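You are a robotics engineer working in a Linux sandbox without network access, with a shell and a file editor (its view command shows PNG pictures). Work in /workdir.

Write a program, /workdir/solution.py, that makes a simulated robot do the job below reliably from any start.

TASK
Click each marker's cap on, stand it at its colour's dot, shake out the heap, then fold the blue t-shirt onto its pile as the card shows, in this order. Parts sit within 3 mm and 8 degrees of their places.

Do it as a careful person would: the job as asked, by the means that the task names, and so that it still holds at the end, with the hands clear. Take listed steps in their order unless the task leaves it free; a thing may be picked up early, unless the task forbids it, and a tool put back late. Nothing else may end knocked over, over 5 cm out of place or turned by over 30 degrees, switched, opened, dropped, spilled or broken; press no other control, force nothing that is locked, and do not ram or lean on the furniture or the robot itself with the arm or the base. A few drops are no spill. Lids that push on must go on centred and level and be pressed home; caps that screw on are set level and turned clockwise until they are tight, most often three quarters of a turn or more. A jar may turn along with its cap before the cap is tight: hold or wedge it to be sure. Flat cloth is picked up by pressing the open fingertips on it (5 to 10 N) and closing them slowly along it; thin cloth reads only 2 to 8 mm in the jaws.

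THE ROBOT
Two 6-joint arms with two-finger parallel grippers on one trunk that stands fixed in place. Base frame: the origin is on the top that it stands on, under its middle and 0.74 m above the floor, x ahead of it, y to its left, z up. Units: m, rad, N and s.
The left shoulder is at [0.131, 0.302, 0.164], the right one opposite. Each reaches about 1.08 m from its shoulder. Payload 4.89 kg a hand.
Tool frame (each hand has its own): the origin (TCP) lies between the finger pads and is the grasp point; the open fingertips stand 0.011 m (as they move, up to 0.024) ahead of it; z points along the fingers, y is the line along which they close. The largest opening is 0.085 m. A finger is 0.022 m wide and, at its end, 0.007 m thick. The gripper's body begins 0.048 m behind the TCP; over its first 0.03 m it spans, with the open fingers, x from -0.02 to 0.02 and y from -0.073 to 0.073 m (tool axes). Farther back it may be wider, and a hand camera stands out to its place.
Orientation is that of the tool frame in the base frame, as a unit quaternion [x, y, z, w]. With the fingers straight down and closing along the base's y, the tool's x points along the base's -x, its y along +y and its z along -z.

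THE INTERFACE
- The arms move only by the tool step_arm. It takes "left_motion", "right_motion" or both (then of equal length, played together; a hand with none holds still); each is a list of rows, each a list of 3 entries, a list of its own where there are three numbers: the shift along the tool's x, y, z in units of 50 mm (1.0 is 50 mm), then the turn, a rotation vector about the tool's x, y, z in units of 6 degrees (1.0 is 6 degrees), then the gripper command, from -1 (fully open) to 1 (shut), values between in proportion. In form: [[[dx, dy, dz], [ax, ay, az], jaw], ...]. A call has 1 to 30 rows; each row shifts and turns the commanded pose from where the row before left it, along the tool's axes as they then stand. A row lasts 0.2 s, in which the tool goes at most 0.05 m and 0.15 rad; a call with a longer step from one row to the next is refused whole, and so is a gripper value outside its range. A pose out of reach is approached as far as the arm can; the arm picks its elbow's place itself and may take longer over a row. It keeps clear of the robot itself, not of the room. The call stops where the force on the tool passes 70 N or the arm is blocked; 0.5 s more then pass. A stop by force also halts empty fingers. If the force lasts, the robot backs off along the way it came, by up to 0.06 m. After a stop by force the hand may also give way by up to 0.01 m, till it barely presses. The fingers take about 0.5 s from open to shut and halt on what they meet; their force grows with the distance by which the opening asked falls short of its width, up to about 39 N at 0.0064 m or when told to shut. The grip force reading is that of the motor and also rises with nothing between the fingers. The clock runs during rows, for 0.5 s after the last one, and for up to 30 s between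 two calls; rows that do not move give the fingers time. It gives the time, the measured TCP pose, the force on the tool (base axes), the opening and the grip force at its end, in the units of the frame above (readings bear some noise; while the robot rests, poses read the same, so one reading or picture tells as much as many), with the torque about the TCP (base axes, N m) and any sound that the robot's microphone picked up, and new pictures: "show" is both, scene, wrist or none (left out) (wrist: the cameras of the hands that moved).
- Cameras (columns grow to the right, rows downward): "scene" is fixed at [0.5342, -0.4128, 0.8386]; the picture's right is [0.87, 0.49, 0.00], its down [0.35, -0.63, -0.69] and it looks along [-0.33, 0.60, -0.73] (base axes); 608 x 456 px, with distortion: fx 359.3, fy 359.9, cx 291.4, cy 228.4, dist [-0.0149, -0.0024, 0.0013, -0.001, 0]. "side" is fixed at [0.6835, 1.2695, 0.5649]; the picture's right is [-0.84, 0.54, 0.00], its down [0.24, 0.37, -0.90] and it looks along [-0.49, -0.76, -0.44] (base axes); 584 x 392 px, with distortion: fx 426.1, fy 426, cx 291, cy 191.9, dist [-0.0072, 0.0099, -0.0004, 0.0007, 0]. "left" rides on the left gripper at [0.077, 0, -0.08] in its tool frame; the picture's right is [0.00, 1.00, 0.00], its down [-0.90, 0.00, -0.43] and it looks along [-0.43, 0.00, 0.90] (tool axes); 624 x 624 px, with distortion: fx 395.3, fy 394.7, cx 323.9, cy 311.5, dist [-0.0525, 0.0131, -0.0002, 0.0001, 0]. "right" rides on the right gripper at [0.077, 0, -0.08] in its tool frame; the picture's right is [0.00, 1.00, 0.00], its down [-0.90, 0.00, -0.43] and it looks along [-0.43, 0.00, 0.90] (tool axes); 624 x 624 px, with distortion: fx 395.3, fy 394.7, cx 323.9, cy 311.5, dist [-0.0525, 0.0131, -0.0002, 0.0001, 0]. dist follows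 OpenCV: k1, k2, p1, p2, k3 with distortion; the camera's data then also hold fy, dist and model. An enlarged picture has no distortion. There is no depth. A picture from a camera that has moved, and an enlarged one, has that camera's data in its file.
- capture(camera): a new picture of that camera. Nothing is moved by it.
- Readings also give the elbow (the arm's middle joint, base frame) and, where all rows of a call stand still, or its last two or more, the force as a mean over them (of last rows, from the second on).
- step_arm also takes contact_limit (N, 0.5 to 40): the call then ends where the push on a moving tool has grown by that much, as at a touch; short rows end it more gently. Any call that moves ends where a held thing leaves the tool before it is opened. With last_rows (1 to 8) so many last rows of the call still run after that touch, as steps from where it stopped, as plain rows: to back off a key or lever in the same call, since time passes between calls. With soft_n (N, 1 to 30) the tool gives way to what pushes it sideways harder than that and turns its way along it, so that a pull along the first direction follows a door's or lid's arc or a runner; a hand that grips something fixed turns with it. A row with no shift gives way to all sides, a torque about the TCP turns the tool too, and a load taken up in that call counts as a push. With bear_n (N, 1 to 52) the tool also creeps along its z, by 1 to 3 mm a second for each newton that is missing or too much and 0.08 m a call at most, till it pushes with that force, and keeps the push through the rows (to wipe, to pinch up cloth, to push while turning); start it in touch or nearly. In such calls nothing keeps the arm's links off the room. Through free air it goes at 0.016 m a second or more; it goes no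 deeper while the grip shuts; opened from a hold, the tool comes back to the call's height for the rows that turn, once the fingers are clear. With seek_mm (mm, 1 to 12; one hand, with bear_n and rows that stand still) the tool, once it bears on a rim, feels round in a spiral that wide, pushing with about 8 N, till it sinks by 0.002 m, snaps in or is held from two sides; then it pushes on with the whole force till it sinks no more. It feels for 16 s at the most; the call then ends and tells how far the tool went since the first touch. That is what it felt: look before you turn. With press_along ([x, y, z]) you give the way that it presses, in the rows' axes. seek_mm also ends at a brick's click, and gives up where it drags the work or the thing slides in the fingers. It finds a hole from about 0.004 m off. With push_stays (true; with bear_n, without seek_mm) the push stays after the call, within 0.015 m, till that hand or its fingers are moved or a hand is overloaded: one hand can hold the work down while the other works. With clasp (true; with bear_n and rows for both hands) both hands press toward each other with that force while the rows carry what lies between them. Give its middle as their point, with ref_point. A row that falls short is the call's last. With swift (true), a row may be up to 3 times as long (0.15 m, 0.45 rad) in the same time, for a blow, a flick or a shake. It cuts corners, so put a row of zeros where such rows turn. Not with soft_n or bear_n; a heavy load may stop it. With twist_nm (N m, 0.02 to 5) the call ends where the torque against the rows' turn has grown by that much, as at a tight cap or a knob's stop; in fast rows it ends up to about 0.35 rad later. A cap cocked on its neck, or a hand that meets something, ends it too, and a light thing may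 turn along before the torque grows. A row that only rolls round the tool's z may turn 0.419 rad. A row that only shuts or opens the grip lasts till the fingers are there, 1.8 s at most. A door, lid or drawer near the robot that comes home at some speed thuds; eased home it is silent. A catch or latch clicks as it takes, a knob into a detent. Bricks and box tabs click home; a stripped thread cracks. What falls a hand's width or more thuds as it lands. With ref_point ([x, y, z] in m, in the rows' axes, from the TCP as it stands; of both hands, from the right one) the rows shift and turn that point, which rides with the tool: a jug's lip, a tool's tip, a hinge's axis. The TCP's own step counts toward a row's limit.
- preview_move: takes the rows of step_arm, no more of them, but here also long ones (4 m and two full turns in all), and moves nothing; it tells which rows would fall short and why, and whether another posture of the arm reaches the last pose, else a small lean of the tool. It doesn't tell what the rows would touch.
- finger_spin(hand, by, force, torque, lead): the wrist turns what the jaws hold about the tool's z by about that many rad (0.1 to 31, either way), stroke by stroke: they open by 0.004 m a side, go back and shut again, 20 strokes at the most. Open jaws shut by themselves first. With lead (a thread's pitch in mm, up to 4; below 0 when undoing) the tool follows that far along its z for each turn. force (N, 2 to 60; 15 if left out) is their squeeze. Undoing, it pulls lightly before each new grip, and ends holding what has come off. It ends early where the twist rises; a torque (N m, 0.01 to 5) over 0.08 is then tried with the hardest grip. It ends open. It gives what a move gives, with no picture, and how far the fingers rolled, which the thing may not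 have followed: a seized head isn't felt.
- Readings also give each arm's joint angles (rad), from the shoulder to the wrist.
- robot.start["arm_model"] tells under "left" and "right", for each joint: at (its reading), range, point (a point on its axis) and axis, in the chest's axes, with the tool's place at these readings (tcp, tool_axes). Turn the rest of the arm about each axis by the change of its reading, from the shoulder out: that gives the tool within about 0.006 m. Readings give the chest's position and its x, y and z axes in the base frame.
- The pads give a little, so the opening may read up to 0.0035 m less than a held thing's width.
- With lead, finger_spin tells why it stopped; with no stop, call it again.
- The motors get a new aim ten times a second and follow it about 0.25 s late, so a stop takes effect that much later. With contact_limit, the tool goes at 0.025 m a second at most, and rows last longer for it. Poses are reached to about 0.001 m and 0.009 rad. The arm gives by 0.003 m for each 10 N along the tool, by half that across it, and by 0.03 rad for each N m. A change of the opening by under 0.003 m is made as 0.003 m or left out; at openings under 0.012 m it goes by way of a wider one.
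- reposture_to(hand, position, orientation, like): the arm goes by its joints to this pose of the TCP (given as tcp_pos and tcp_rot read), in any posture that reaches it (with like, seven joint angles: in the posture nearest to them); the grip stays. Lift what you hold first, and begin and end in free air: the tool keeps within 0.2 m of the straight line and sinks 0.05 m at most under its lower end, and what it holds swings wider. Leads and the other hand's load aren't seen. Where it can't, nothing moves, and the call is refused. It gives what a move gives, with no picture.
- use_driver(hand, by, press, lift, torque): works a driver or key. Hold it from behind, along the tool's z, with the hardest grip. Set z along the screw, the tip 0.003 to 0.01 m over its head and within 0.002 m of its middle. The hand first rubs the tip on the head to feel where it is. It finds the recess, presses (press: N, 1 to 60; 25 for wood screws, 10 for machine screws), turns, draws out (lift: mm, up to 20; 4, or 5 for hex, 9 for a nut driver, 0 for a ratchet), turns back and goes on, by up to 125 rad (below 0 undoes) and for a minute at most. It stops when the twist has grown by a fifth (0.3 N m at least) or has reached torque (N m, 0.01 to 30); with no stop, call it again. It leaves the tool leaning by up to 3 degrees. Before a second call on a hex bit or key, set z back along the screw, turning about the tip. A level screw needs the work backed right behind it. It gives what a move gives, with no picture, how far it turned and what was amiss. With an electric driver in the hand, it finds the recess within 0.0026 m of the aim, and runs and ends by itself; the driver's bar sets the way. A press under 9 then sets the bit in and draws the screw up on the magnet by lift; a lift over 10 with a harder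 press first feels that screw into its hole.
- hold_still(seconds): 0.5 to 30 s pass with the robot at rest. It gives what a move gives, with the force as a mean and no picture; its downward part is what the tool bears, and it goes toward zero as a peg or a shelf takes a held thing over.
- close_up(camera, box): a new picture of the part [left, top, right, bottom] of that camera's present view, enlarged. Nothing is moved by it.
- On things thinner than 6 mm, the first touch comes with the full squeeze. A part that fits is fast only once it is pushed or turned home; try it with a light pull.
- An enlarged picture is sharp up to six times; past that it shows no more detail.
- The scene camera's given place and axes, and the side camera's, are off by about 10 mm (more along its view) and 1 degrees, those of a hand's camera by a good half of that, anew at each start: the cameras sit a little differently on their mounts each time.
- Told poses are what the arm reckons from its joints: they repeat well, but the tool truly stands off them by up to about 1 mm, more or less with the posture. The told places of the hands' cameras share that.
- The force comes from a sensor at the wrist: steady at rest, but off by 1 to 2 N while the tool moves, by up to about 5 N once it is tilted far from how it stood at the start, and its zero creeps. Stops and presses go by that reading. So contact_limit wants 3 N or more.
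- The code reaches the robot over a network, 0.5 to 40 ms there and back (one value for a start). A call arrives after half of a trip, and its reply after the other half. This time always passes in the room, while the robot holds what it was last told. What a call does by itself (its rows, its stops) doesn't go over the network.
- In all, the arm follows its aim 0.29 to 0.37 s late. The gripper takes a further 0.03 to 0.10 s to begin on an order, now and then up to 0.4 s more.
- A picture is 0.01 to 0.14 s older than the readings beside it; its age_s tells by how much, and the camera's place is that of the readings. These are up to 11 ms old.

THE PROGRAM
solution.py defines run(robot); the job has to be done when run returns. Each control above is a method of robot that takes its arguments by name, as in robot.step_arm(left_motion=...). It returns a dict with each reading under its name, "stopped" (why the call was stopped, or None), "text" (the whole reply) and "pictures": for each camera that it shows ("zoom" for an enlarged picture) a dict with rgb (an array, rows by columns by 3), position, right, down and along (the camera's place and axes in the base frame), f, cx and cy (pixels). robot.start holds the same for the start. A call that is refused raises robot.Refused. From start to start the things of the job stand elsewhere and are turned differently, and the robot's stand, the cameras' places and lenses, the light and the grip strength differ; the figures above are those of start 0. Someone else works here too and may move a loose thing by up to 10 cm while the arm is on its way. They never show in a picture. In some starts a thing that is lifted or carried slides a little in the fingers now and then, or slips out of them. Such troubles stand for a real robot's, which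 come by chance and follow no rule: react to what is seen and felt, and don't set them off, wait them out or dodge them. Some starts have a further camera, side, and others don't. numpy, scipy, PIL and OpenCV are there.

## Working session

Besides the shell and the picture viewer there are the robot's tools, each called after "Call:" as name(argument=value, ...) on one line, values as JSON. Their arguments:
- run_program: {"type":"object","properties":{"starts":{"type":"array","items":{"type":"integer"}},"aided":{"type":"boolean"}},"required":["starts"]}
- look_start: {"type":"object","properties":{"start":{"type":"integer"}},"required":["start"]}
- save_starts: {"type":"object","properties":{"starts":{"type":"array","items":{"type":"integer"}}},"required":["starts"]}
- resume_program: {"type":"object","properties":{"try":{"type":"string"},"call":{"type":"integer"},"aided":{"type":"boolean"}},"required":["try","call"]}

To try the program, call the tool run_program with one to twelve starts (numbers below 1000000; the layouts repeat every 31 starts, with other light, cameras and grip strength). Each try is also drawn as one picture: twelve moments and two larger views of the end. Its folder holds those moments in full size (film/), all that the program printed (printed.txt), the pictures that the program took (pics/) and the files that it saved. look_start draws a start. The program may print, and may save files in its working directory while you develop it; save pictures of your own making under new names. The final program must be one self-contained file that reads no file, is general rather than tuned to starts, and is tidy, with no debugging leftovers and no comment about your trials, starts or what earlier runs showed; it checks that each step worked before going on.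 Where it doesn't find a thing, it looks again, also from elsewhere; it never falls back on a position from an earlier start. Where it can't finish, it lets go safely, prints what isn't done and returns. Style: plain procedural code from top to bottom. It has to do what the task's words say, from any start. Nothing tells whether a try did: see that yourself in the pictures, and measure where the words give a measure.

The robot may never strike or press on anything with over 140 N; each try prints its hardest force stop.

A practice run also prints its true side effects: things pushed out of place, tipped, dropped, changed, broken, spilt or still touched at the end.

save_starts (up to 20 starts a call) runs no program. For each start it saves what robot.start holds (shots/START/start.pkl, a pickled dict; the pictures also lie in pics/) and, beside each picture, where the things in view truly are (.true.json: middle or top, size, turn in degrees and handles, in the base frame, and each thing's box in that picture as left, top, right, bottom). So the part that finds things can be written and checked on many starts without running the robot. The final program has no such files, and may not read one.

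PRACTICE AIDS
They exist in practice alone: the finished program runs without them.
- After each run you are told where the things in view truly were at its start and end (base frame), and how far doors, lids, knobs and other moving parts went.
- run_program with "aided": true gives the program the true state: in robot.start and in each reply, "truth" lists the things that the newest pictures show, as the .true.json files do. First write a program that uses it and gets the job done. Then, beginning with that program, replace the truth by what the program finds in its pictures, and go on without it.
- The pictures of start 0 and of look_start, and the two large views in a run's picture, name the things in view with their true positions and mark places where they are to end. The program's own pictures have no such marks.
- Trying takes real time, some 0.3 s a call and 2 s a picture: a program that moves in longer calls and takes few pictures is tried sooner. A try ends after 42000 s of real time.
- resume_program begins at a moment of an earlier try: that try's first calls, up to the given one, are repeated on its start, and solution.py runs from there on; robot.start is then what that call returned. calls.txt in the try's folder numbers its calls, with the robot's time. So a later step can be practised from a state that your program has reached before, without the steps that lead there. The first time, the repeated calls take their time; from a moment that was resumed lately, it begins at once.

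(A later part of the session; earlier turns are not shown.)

Call:
run_program(starts=[1,3,4,6,9,13,14,20,12,10,29,17], aided=true)

```text
start 1: the program ran to its end; ended at 349 s after 146 calls; force stops 0; side effects: none; picture: runs/068_start1/film.png
truly, at the start (base frame, m): red marker middle [0.34, -0.121, 0.017], turned 104.0 degrees; yellow marker middle [0.45, -0.121, 0.017], turned 104.0 degrees; green marker middle [0.285, -0.121, 0.017], turned 104.0 degrees; purple marker middle [0.395, -0.121, 0.017], turned 104.0 degrees; red marker cap middle [0.175, -0.004, 0.018], turned 82.0 degrees; yellow marker cap middle [0.137, -0.036, 0.018], turned -166.0 degrees; green marker cap middle [0.228, -0.165, 0.019], turned 161.0 degrees; purple marker cap middle [0.03, -0.103, 0.01], turned -60.0 degrees; blue t-shirt middle [0.052, 0.956, -0.005], its own corners (two of the hem, then the upper outer ends) [[0.037, 0.877, -0.038], [0.029, 0.954, -0.039], [0.152, 0.96, -0.039], [-0.028, 0.905, -0.037]], the middle of its top edge [0.116, 1.041, -0.038], 17% lying open; folded blue t-shirt middle [0.35, 0.081, 0.04], turned 91.0 degrees; folded blue t-shirt middle [0.342, 0.076, 0.019], turned 89.0 degrees; class board middle [0.285, -0.002, 0.011], turned 90.0 degrees
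truly, at the end (base frame, m): red marker middle [0.34, -0.121, 0.017], turned 104.0 degrees; yellow marker middle [0.45, -0.121, 0.017], turned 104.0 degrees; green marker middle [0.285, -0.121, 0.017], turned 104.0 degrees; purple marker middle [0.395, -0.121, 0.017], turned 104.0 degrees; red marker cap middle [0.175, -0.004, 0.019], turned 82.0 degrees; yellow marker cap middle [0.137, -0.036, 0.019], turned -165.0 degrees; green marker cap middle [0.228, -0.165, 0.019], turned 161.0 degrees; purple marker cap middle [0.03, -0.103, 0.01], turned -60.0 degrees; blue t-shirt middle [0.35, 0.373, 0.031], its own corners (two of the hem, then the upper outer ends) [[0.308, 0.398, 0.072], [0.285, 0.303, 0.002], [0.349, 0.396, 0.042], [0.281, 0.344, 0.04]], the middle of its top edge [0.304, 0.45, 0.025], 16% lying open; folded blue t-shirt middle [0.35, 0.076, 0.04], turned 90.0 degrees; folded blue t-shirt middle [0.342, 0.075, 0.019], turned 89.0 degrees

start 3: the program ran to its end; ended at 411 s after 170 calls; force stops 0; side effects: none; picture: runs/068_start3/film.png
truly, at the start (base frame, m): red marker middle [0.39, -0.071, 0.017], turned 105.0 degrees; yellow marker middle [0.5, -0.071, 0.017], turned 105.0 degrees; green marker middle [0.335, -0.071, 0.017], turned 105.0 degrees; purple marker middle [0.445, -0.071, 0.017], turned 105.0 degrees; red marker cap middle [0.29, -0.063, 0.019], turned -131.0 degrees; yellow marker cap middle [0.179, 0.037, 0.019], turned 109.0 degrees; green marker cap middle [0.26, -0.102, 0.03], turned -90.0 degrees; purple marker cap middle [0.242, -0.14, 0.019], turned -8.0 degrees; blue t-shirt middle [0.071, 1.006, -0.005], its own corners (two of the hem, then the upper outer ends) [[0.058, 0.926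, -0.038], [0.048, 1.004, -0.039], [0.171, 1.011, -0.039], [-0.008, 0.954, -0.037]], the middle of its top edge [0.133, 1.092, -0.038], 17% lying open; folded blue t-shirt middle [0.4, 0.131, 0.04], turned 91.0 degrees; folded blue t-shirt middle [0.392, 0.126, 0.019], turned 89.0 degrees; class board middle [0.335, 0.048, 0.011], turned 90.0 degrees; marker block middle [0.177, 0.158, 0.029], turned 90.0 degrees
truly, at the end (base frame, m): red marker middle [0.39, -0.071, 0.017], turned 104.0 degrees; yellow marker middle [0.5, -0.072, 0.017], turned 104.0 degrees; green marker middle [0.335, -0.071, 0.017], turned 104.0 degrees; purple marker middle [0.445, -0.072, 0.017], turned 104.0 degrees; red marker cap middle [0.288, -0.063, 0.019], turned 150.0 degrees; yellow marker cap middle [0.176, 0.036, 0.019], turned -166.0 degrees; green marker cap middle [0.26, -0.102, 0.03], turned -90.0 degrees; purple marker cap middle [0.242, -0.142, 0.019], turned -105.0 degrees; blue t-shirt middle [0.42, 0.497, 0.027], its own corners (two of the hem, then the upper outer ends) [[0.409, 0.519, 0.031], [0.354, 0.656, 0.037], [0.465, 0.426, 0.012], [0.538, 0.455, 0.001]], the middle of its top edge [0.437, 0.447, 0.002], 25% lying open; folded blue t-shirt middle [0.399, 0.122, 0.04], turned 89.0 degrees; folded blue t-shirt middle [0.39, 0.121, 0.019], turned 87.0 degrees; marker block middle [0.177, 0.158, 0.029], turned 90.0 degrees

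start 4: the program ran to its end; ended at 303 s after 132 calls; force stops 0; side effects: none; picture: runs/068_start4/film.png
truly, at the start (base frame, m): red marker middle [0.34, -0.021, 0.017], turned 105.0 degrees; yellow marker middle [0.45, -0.021, 0.017], turned 105.0 degrees; green marker middle [0.285, -0.021, 0.017], turned 105.0 degrees; purple marker middle [0.395, -0.021, 0.017], turned 105.0 degrees; red marker cap middle [0.179, -0.015, 0.019], turned -179.0 degrees; yellow marker cap middle [0.12, 0.053, 0.019], turned 173.0 degrees; green marker cap middle [0.21, -0.052, 0.03], turned -90.0 degrees; purple marker cap middle [0.109, -0.055, 0.019], turned 76.0 degrees; blue t-shirt middle [-0.03, 1.029, -0.005], its own corners (two of the hem, then the upper outer ends) [[-0.036, 0.948, -0.038], [-0.053, 1.025, -0.039], [0.069, 1.044, -0.039], [-0.104, 0.97, -0.037]], the middle of its top edge [0.024, 1.12, -0.038], 17% lying open; folded blue t-shirt middle [0.35, 0.181, 0.04], turned 91.0 degrees; folded blue t-shirt middle [0.342, 0.176, 0.019], turned 89.0 degrees; class board middle [0.285, 0.098, 0.011], turned 90.0 degrees; marker block middle [0.127, 0.208, 0.029], turned 90.0 degrees
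truly, at the end (base frame, m): red marker middle [0.34, -0.021, 0.017], turned 105.0 degrees; yellow marker middle [0.45, -0.021, 0.017], turned 105.0 degrees; green marker middle [0.285, -0.021, 0.017], turned 105.0 degrees; purple marker middle [0.395, -0.021, 0.017], turned 105.0 degrees; red marker cap middle [0.179, -0.013, 0.019], turned 99.0 degrees; yellow marker cap middle [0.12, 0.055, 0.019], turned 90.0 degrees; green marker cap middle [0.21, -0.052, 0.03], turned -90.0 degrees; purple marker cap middle [0.107, -0.054, 0.019], turned 157.0 degrees; blue t-shirt middle [0.298, 0.594, 0.008], its own corners (two of the hem, then the upper outer ends) [[0.374, 0.377, 0.006], [0.293, 0.331, 0.012], [0.286, 0.7, 0.012], [0.258, 0.705, 0.04]], the middle of its top edge [0.253, 0.798, 0.002], 49% lying open; folded blue t-shirt middle [0.35, 0.181, 0.04], turned 91.0 degrees; folded blue t-shirt middle [0.342, 0.176, 0.019], turned 89.0 degrees; marker block middle [0.126, 0.206, 0.029], turned 90.0 degrees

start 6: the program ran to its end; ended at 216 s after 94 calls; force stops 0; side effects: none; picture: runs/068_start6/film.png
truly, at the start (base frame, m): red marker middle [0.34, -0.121, 0.017], turned 105.0 degrees; yellow marker middle [0.45, -0.121, 0.017], turned 105.0 degrees; green marker middle [0.285, -0.121, 0.017], turned 105.0 degrees; purple marker middle [0.395, -0.121, 0.017], turned 105.0 degrees; red marker cap middle [0.172, -0.115, 0.019], turned 69.0 degrees; yellow marker cap middle [0.103, -0.028, 0.019], turned -44.0 degrees; green marker cap middle [0.187, -0.184, 0.019], turned 46.0 degrees; purple marker cap middle [0.15, -0.177, 0.019], turned -161.0 degrees; blue t-shirt middle [0.004, 0.951, -0.005], its own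 corners (two of the hem, then the upper outer ends) [[0.007, 0.87, -0.038], [-0.018, 0.944, -0.039], [0.101, 0.976, -0.039], [-0.063, 0.884, -0.037]], the middle of its top edge [0.048, 1.048, -0.038], 18% lying open; folded blue t-shirt middle [0.35, 0.081, 0.04], turned 91.0 degrees; folded blue t-shirt middle [0.342, 0.076, 0.019], turned 89.0 degrees; class board middle [0.285, -0.002, 0.011], turned 90.0 degrees; marker block middle [0.127, 0.108, 0.029], turned 90.0 degrees
truly, at the end (base frame, m): red marker middle [0.34, -0.121, 0.017], turned 105.0 degrees; yellow marker middle [0.45, -0.121, 0.017], turned 105.0 degrees; green marker middle [0.285, -0.121, 0.017], turned 105.0 degrees; purple marker middle [0.395, -0.121, 0.017], turned 105.0 degrees; red marker cap middle [0.172, -0.115, 0.019], turned 69.0 degrees; yellow marker cap middle [0.103, -0.028, 0.019], turned -44.0 degrees; green marker cap middle [0.187, -0.184, 0.019], turned 46.0 degrees; purple marker cap middle [0.15, -0.177, 0.019], turned -161.0 degrees; blue t-shirt middle [0.298, 0.566, 0.004], its own corners (two of the hem, then the upper outer ends) [[0.494, 0.38, 0.005], [0.218, 0.306, 0.002], [0.01, 0.618, 0.006], [0.533, 0.729, 0.007]], the middle of its top edge [0.251, 0.764, 0.002], 91% lying open; folded blue t-shirt middle [0.35, 0.081, 0.04], turned 91.0 degrees

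start 9: the program ran to its end; ended at 262 s after 115 calls; force stops 0; side effects: none; picture: runs/068_start9/film.png
truly, at the start (base frame, m): red marker middle [0.34, -0.021, 0.017], turned 104.0 degrees; yellow marker middle [0.45, -0.021, 0.017], turned 104.0 degrees; green marker middle [0.285, -0.021, 0.017], turned 104.0 degrees; purple marker middle [0.395, -0.021, 0.017], turned 104.0 degrees; red marker cap middle [0.183, -0.016, 0.018], turned -169.0 degrees; yellow marker cap middle [0.026, 0.076, 0.01], turned -1.0 degrees; green marker cap middle [0.237, -0.048, 0.018], turned 147.0 degrees; purple marker cap middle [0.092, -0.055, 0.018], turned 51.0 degrees; blue t-shirt middle [-0.003, 1.051, -0.005], its own corners (two of the hem, then the upper outer ends) [[-0.005, 0.971, -0.038], [-0.026, 1.046, -0.039], [0.095, 1.071, -0.039], [-0.074, 0.989, -0.037]], the middle of its top edge [0.046, 1.146, -0.038], 17% lying open; folded blue t-shirt middle [0.35, 0.181, 0.04], turned 91.0 degrees; folded blue t-shirt middle [0.342, 0.176, 0.019], turned 89.0 degrees; class board middle [0.285, 0.098, 0.011], turned 90.0 degrees; marker block middle [0.127, 0.208, 0.029], turned 90.0 degrees
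truly, at the end (base frame, m): red marker middle [0.34, -0.021, 0.017], turned 104.0 degrees; yellow marker middle [0.45, -0.021, 0.017], turned 104.0 degrees; green marker middle [0.285, -0.021, 0.017], turned 104.0 degrees; purple marker middle [0.395, -0.021, 0.017], turned 104.0 degrees; red marker cap middle [0.183, -0.016, 0.018], turned -169.0 degrees; yellow marker cap middle [0.026, 0.076, 0.01], turned -1.0 degrees; green marker cap middle [0.237, -0.048, 0.018], turned 147.0 degrees; purple marker cap middle [0.092, -0.055, 0.018], turned 51.0 degrees; blue t-shirt middle [0.292, 0.62, 0.009], its own corners (two of the hem, then the upper outer ends) [[0.393, 0.395, 0.011], [0.326, 0.37, 0.008], [0.289, 0.702, 0.014], [0.222, 0.741, 0.029]], the middle of its top edge [0.224, 0.822, 0.002], 49% lying open; folded blue t-shirt middle [0.35, 0.181, 0.04], turned 91.0 degrees; folded blue t-shirt middle [0.342, 0.176, 0.019], turned 89.0 degrees; marker block middle [0.127, 0.208, 0.029], turned 90.0 degrees

start 13: the program ran to its end; ended at 353 s after 144 calls; force stops 0; side effects: none; picture: runs/068_start13/film.png
truly, at the start (base frame, m): red marker middle [0.34, -0.221, 0.017], turned 104.0 degrees; yellow marker middle [0.45, -0.221, 0.017], turned 104.0 degrees; green marker middle [0.285, -0.221, 0.017], turned 104.0 degrees; purple marker middle [0.395, -0.221, 0.017], turned 104.0 degrees; red marker cap middle [0.249, -0.187, 0.019], turned -38.0 degrees; yellow marker cap middle [0.175, -0.146, 0.019], turned 115.0 degrees; green marker cap middle [0.239, -0.285, 0.019], turned -7.0 degrees; purple marker cap middle [0.166, -0.249, 0.019], turned -95.0 degrees; blue t-shirt middle [0.022, 0.857, -0.005],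 its own corners (two of the hem, then the upper outer ends) [[0.016, 0.776, -0.038], [-0.001, 0.853, -0.039], [0.121, 0.872, -0.039], [-0.052, 0.798, -0.037]], the middle of its top edge [0.076, 0.948, -0.038], 17% lying open; folded blue t-shirt middle [0.35, -0.019, 0.04], turned 91.0 degrees; folded blue t-shirt middle [0.342, -0.024, 0.019], turned 89.0 degrees; class board middle [0.285, -0.102, 0.011], turned 90.0 degrees
truly, at the end (base frame, m): red marker middle [0.34, -0.221, 0.017], turned 104.0 degrees; yellow marker middle [0.45, -0.221, 0.017], turned 104.0 degrees; green marker middle [0.285, -0.221, 0.017], turned 104.0 degrees; purple marker middle [0.395, -0.221, 0.017], turned 104.0 degrees; red marker cap middle [0.251, -0.186, 0.019], turned 50.0 degrees; yellow marker cap middle [0.172, -0.147, 0.019], turned -158.0 degrees; green marker cap middle [0.24, -0.283, 0.019], turned 76.0 degrees; purple marker cap middle [0.164, -0.249, 0.019], turned -177.0 degrees; blue t-shirt middle [0.354, -0.027, 0.063], its own corners (two of the hem, then the upper outer ends) [[0.26, -0.05, 0.061], [0.258, 0.006, 0.062], [0.332, -0.08, 0.072], [0.283, -0.071, 0.059]], the middle of its top edge [0.277, -0.033, 0.079], 25% lying open; class board middle [0.285, -0.102, 0.011], turned 90.0 degrees; folded blue t-shirt middle [0.351, -0.026, 0.04], turned 91.0 degrees; folded blue t-shirt middle [0.342, -0.03, 0.019], turned 89.0 degrees; rag middle [0.099, 1.064, -0.015], its own corners [[0.035, 1.041, -0.032], [0.098, 0.982, -0.021], [0.045, 1.025, 0.019], [0.112, 1.176, -0.039]], 21% lying open; marker block middle [0.127, 0.008, 0.029], turned 90.0 degrees

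start 14: the program ran to its end; ended at 191 s after 81 calls; force stops 0; side effects: class tee is still touched; picture: runs/068_start14/film.png
truly, at the start (base frame, m): red marker middle [0.34, -0.221, 0.017], turned 105.0 degrees; yellow marker middle [0.45, -0.221, 0.017], turned 105.0 degrees; green marker middle [0.285, -0.221, 0.017], turned 105.0 degrees; purple marker middle [0.395, -0.221, 0.017], turned 105.0 degrees; red marker cap middle [0.21, -0.182, 0.03], turned -90.0 degrees; yellow marker cap middle [0.149, -0.137, 0.019], turned 156.0 degrees; green marker cap middle [0.192, -0.266, 0.019], turned 11.0 degrees; purple marker cap middle [0.176, -0.231, 0.019], turned -56.0 degrees; blue t-shirt middle [-0.017, 0.86, -0.005], its own corners (two of the hem, then the upper outer ends) [[-0.024, 0.78, -0.038], [-0.04, 0.857, -0.039], [0.082, 0.873, -0.039], [-0.092, 0.803, -0.037]], the middle of its top edge [0.039, 0.95, -0.038], 17% lying open; folded blue t-shirt middle [0.35, -0.019, 0.04], turned 91.0 degrees; folded blue t-shirt middle [0.342, -0.024, 0.019], turned 89.0 degrees; class board middle [0.285, -0.102, 0.011], turned 90.0 degrees; marker block middle [0.127, 0.008, 0.029], turned 90.0 degrees
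truly, at the end (base frame, m): red marker middle [0.34, -0.221, 0.017], turned 105.0 degrees; yellow marker middle [0.45, -0.221, 0.017], turned 105.0 degrees; green marker middle [0.285, -0.221, 0.017], turned 105.0 degrees; purple marker middle [0.395, -0.221, 0.017], turned 105.0 degrees; red marker cap middle [0.21, -0.182, 0.03], turned -90.0 degrees; yellow marker cap middle [0.149, -0.137, 0.019], turned 156.0 degrees; green marker cap middle [0.192, -0.266, 0.019], turned 11.0 degrees; purple marker cap middle [0.176, -0.231, 0.019], turned -56.0 degrees; blue t-shirt middle [0.363, 0.484, 0.016], its own corners (two of the hem, then the upper outer ends) [[0.505, 0.258, 0.01], [0.424, 0.264, 0.018], [0.247, 0.561, 0.134], [0.546, 0.629, -0.035]], the middle of its top edge [0.283, 0.685, 0.002], 59% lying open; folded blue t-shirt middle [0.35, -0.019, 0.04], turned 91.0 degrees; folded blue t-shirt middle [0.342, -0.024, 0.019], turned 89.0 degrees; marker block middle [0.127, 0.008, 0.029], turned 90.0 degrees; class board middle [0.285, -0.102, 0.011], turned 90.0 degrees

start 20: the program ran to its end; ended at 235 s after 99 calls; force stops 0; side effects: none; picture: runs/068_start20/film.png
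truly, at the start (base frame, m): red marker middle [0.34, -0.121, 0.017], turned 105.0 degrees; yellow marker middle [0.45, -0.121, 0.017], turned 105.0 degrees; green marker middle [0.285, -0.121, 0.017], turned 105.0 degrees; purple marker middle [0.395, -0.121, 0.017], turned 105.0 degrees; red marker cap middle [0.181, -0.095, 0.019], turned -68.0 degrees; yellow marker cap middle [0.156, -0.013, 0.019], turned 132.0 degrees; green marker cap middle [0.23, -0.165, 0.019], turned 116.0 degrees; purple marker cap middle [0.164, -0.143, 0.019], turned -104.0 degrees; blue t-shirt middle [0.022, 0.947, -0.005], its own corners (two of the hem, then the upper outer ends) [[-0.001, 0.87, -0.038], [-0.001, 0.948, -0.039], [0.122, 0.94, -0.039], [-0.063, 0.905, -0.037]], the middle of its top edge [0.095, 1.024, -0.038], 17% lying open; folded blue t-shirt middle [0.35, 0.081, 0.04], turned 91.0 degrees; folded blue t-shirt middle [0.342, 0.076, 0.019], turned 89.0 degrees; class board middle [0.285, -0.002, 0.011], turned 90.0 degrees; marker block middle [0.127, 0.108, 0.029], turned 90.0 degrees
truly, at the end (base frame, m): red marker middle [0.34, -0.121, 0.017], turned 105.0 degrees; yellow marker middle [0.45, -0.121, 0.017], turned 105.0 degrees; green marker middle [0.285, -0.121, 0.017], turned 105.0 degrees; purple marker middle [0.395, -0.121, 0.017], turned 105.0 degrees; red marker cap middle [0.181, -0.095, 0.019], turned -68.0 degrees; yellow marker cap middle [0.156, -0.013, 0.019], turned 132.0 degrees; green marker cap middle [0.23, -0.165, 0.019], turned 116.0 degrees; purple marker cap middle [0.164, -0.143, 0.019], turned -104.0 degrees; blue t-shirt middle [0.299, 0.548, 0.003], its own corners (two of the hem, then the upper outer ends) [[0.456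, 0.306, 0.009], [0.142, 0.32, 0.017], [0.031, 0.635, 0.009], [0.542, 0.685, -0.03]], the middle of its top edge [0.284, 0.759, 0.002], 92% lying open; folded blue t-shirt middle [0.35, 0.081, 0.04], turned 91.0 degrees; folded blue t-shirt middle [0.342, 0.076, 0.019], turned 89.0 degrees

start 12: the program ran to its end; ended at 265 s after 112 calls; force stops 0; side effects: none; picture: runs/068_start12/film.png
truly, at the start (base frame, m): red marker middle [0.39, -0.071, 0.017], turned 105.0 degrees; yellow marker middle [0.5, -0.071, 0.017], turned 105.0 degrees; green marker middle [0.335, -0.071, 0.017], turned 105.0 degrees; purple marker middle [0.445, -0.071, 0.017], turned 105.0 degrees; red marker cap middle [0.266, -0.06, 0.018], turned 140.0 degrees; yellow marker cap middle [0.174, -0.004, 0.019], turned 165.0 degrees; green marker cap middle [0.227, -0.075, 0.018], turned 155.0 degrees; purple marker cap middle [0.145, -0.116, 0.018], turned 120.0 degrees; blue t-shirt middle [0.047, 0.991, -0.005], its own corners (two of the hem, then the upper outer ends) [[0.034, 0.911, -0.038], [0.024, 0.989, -0.039], [0.147, 0.997, -0.039], [-0.032, 0.938, -0.037]], the middle of its top edge [0.109, 1.077, -0.038], 17% lying open; folded blue t-shirt middle [0.4, 0.131, 0.04], turned 91.0 degrees; folded blue t-shirt middle [0.392, 0.126, 0.019], turned 89.0 degrees; class board middle [0.335, 0.048, 0.011], turned 90.0 degrees; marker block middle [0.177, 0.158, 0.029], turned 90.0 degrees
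truly, at the end (base frame, m): red marker middle [0.39, -0.071, 0.017], turned 105.0 degrees; yellow marker middle [0.5, -0.071, 0.017], turned 105.0 degrees; green marker middle [0.335, -0.071, 0.017], turned 105.0 degrees; purple marker middle [0.445, -0.071, 0.017], turned 105.0 degrees; red marker cap middle [0.266, -0.06, 0.019], turned 140.0 degrees; yellow marker cap middle [0.174, -0.004, 0.019], turned 165.0 degrees; green marker cap middle [0.227, -0.075, 0.019], turned 155.0 degrees; purple marker cap middle [0.145, -0.116, 0.018], turned 123.0 degrees; blue t-shirt middle [0.341, 0.537, 0.008], its own corners (two of the hem, then the upper outer ends) [[0.422, 0.313, 0.011], [0.363, 0.29, 0.019], [0.337, 0.633, 0.017], [0.301, 0.663, 0.037]], the middle of its top edge [0.303, 0.752, 0.002], 51% lying open; folded blue t-shirt middle [0.4, 0.131, 0.04], turned 91.0 degrees; folded blue t-shirt middle [0.392, 0.126, 0.019], turned 89.0 degrees; marker block middle [0.177, 0.158, 0.029], turned 90.0 degrees

start 10: the program ran to its end; ended at 329 s after 138 calls; force stops 0; side effects: none; picture: runs/068_start10/film.png
truly, at the start (base frame, m): red marker middle [0.34, -0.021, 0.017], turned 105.0 degrees; yellow marker middle [0.45, -0.021, 0.017], turned 105.0 degrees; green marker middle [0.285, -0.021, 0.017], turned 105.0 degrees; purple marker middle [0.395, -0.021, 0.017], turned 105.0 degrees; red marker cap middle [0.18, -0.014, 0.019], turned -38.0 degrees; yellow marker cap middle [0.118, 0.01, 0.019], turned 107.0 degrees; green marker cap middle [0.236, -0.082, 0.019], turned 177.0 degrees; purple marker cap middle [0.155, -0.065, 0.019], turned -113.0 degrees; blue t-shirt middle [-0.029, 1.059, -0.005],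 its own corners (two of the hem, then the upper outer ends) [[-0.031, 0.978, -0.038], [-0.052, 1.053, -0.039], [0.069, 1.077, -0.039], [-0.101, 0.996, -0.037]], the middle of its top edge [0.021, 1.152, -0.038], 17% lying open; folded blue t-shirt middle [0.35, 0.181, 0.04], turned 91.0 degrees; folded blue t-shirt middle [0.342, 0.176, 0.019], turned 89.0 degrees; class board middle [0.285, 0.098, 0.011], turned 90.0 degrees; marker block middle [0.127, 0.208, 0.029], turned 90.0 degrees
truly, at the end (base frame, m): red marker middle [0.34, -0.021, 0.017], turned 104.0 degrees; yellow marker middle [0.45, -0.021, 0.017], turned 104.0 degrees; green marker middle [0.285, -0.021, 0.017], turned 104.0 degrees; purple marker middle [0.395, -0.021, 0.017], turned 104.0 degrees; red marker cap middle [0.182, -0.013, 0.019], turned 50.0 degrees; yellow marker cap middle [0.12, 0.011, 0.019], turned 12.0 degrees; green marker cap middle [0.236, -0.08, 0.019], turned 95.0 degrees; purple marker cap middle [0.152, -0.065, 0.019], turned 166.0 degrees; blue t-shirt middle [0.354, 0.159, 0.065], its own corners (two of the hem, then the upper outer ends) [[0.274, 0.128, 0.058], [0.25, 0.219, 0.052], [0.338, 0.129, 0.064], [0.295, 0.153, 0.054]], the middle of its top edge [0.224, 0.176, 0.046], 27% lying open; class board middle [0.285, 0.098, 0.011], turned 90.0 degrees; folded blue t-shirt middle [0.351, 0.18, 0.04], turned 91.0 degrees; folded blue t-shirt middle [0.342, 0.176, 0.019], turned 89.0 degrees; marker block middle [0.127, 0.207, 0.029], turned 90.0 degrees

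start 29: the program ran to its end; ended at 387 s after 160 calls; force stops 0; side effects: none; picture: runs/068_start29/film.png
truly, at the start (base frame, m): red marker middle [0.34, -0.171, 0.017], turned 105.0 degrees; yellow marker middle [0.45, -0.171, 0.017], turned 105.0 degrees; green marker middle [0.285, -0.171, 0.017], turned 105.0 degrees; purple marker middle [0.395, -0.171, 0.017], turned 105.0 degrees; red marker cap middle [0.21, -0.132, 0.03], turned -90.0 degrees; yellow marker cap middle [0.147, -0.161, 0.019], turned -10.0 degrees; green marker cap middle [0.245, -0.192, 0.019], turned -134.0 degrees; purple marker cap middle [0.167, -0.244, 0.019], turned 10.0 degrees; blue t-shirt middle [0.07, 0.912, -0.005], its own corners (two of the hem, then the upper outer ends) [[0.069, 0.832, -0.038], [0.048, 0.907, -0.039], [0.168, 0.933, -0.039], [0.0, 0.849, -0.037]], the middle of its top edge [0.119, 1.007, -0.038], 17% lying open; folded blue t-shirt middle [0.35, 0.031, 0.04], turned 91.0 degrees; folded blue t-shirt middle [0.342, 0.026, 0.019], turned 89.0 degrees; class board middle [0.285, -0.052, 0.011], turned 90.0 degrees; marker block middle [0.127, 0.058, 0.029], turned 90.0 degrees
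truly, at the end (base frame, m): red marker middle [0.34, -0.171, 0.017], turned 104.0 degrees; yellow marker middle [0.45, -0.171, 0.017], turned 104.0 degrees; green marker middle [0.285, -0.171, 0.017], turned 104.0 degrees; purple marker middle [0.395, -0.171, 0.017], turned 104.0 degrees; red marker cap middle [0.21, -0.132, 0.03], turned -90.0 degrees; yellow marker cap middle [0.148, -0.159, 0.019], turned 73.0 degrees; green marker cap middle [0.243, -0.191, 0.019], turned 147.0 degrees; purple marker cap middle [0.167, -0.242, 0.019], turned 91.0 degrees; blue t-shirt middle [0.354, 0.016, 0.065], its own corners (two of the hem, then the upper outer ends) [[0.28, 0.003, 0.054], [0.278, 0.068, 0.06], [0.36, 0.018, 0.07], [0.308, 0.024, 0.054]], the middle of its top edge [0.225, 0.003, 0.041], 28% lying open; class board middle [0.285, -0.052, 0.011], turned 90.0 degrees; folded blue t-shirt middle [0.35, 0.03, 0.04], turned 91.0 degrees; folded blue t-shirt middle [0.342, 0.026, 0.019], turned 89.0 degrees; marker block middle [0.127, 0.058, 0.029], turned 90.0 degrees; rag middle [0.099, 1.114, -0.015], its own corners [[0.035, 1.091, -0.032], [0.098, 1.032, -0.021], [0.045, 1.075, 0.019], [0.112, 1.226, -0.039]], 21% lying open

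start 17: the program ran to its end; ended at 390 s after 165 calls; force stops 0; side effects: none; picture: runs/068_start17/film.png
truly, at the start (base frame, m): red marker middle [0.34, -0.121, 0.017], turned 105.0 degrees; yellow marker middle [0.45, -0.121, 0.017], turned 105.0 degrees; green marker middle [0.285, -0.121, 0.017], turned 105.0 degrees; purple marker middle [0.395, -0.121, 0.017], turned 105.0 degrees; red marker cap middle [0.236, -0.107, 0.019], turned -94.0 degrees; yellow marker cap middle [0.155, -0.046, 0.019], turned 10.0 degrees; green marker cap middle [0.183, -0.189, 0.019], turned 156.0 degrees; purple marker cap middle [0.146, -0.174, 0.019], turned -108.0 degrees; blue t-shirt middle [0.042, 0.949, -0.005], its own corners (two of the hem, then the upper outer ends) [[0.023, 0.87, -0.038], [0.019, 0.948, -0.039], [0.142, 0.947, -0.039], [-0.041, 0.902, -0.037]], the middle of its top edge [0.11, 1.03, -0.038], 17% lying open; folded blue t-shirt middle [0.35, 0.081, 0.04], turned 91.0 degrees; folded blue t-shirt middle [0.342, 0.076, 0.019], turned 89.0 degrees; class board middle [0.285, -0.002, 0.011], turned 90.0 degrees
truly, at the end (base frame, m): red marker middle [0.34, -0.121, 0.017], turned 104.0 degrees; yellow marker middle [0.45, -0.121, 0.017], turned 104.0 degrees; green marker middle [0.285, -0.121, 0.017], turned 104.0 degrees; purple marker middle [0.395, -0.121, 0.017], turned 104.0 degrees; red marker cap middle [0.234, -0.107, 0.019], turned -176.0 degrees; yellow marker cap middle [0.155, -0.044, 0.019], turned 90.0 degrees; green marker cap middle [0.183, -0.187, 0.019], turned 71.0 degrees; purple marker cap middle [0.143, -0.174, 0.019], turned 171.0 degrees; blue t-shirt middle [0.347, 0.452, 0.029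], its own corners (two of the hem, then the upper outer ends) [[0.355, 0.389, 0.064], [0.308, 0.655, 0.003], [0.369, 0.365, 0.008], [0.303, 0.364, 0.002]], the middle of its top edge [0.433, 0.38, 0.002], 21% lying open; folded blue t-shirt middle [0.35, 0.078, 0.04], turned 92.0 degrees
```

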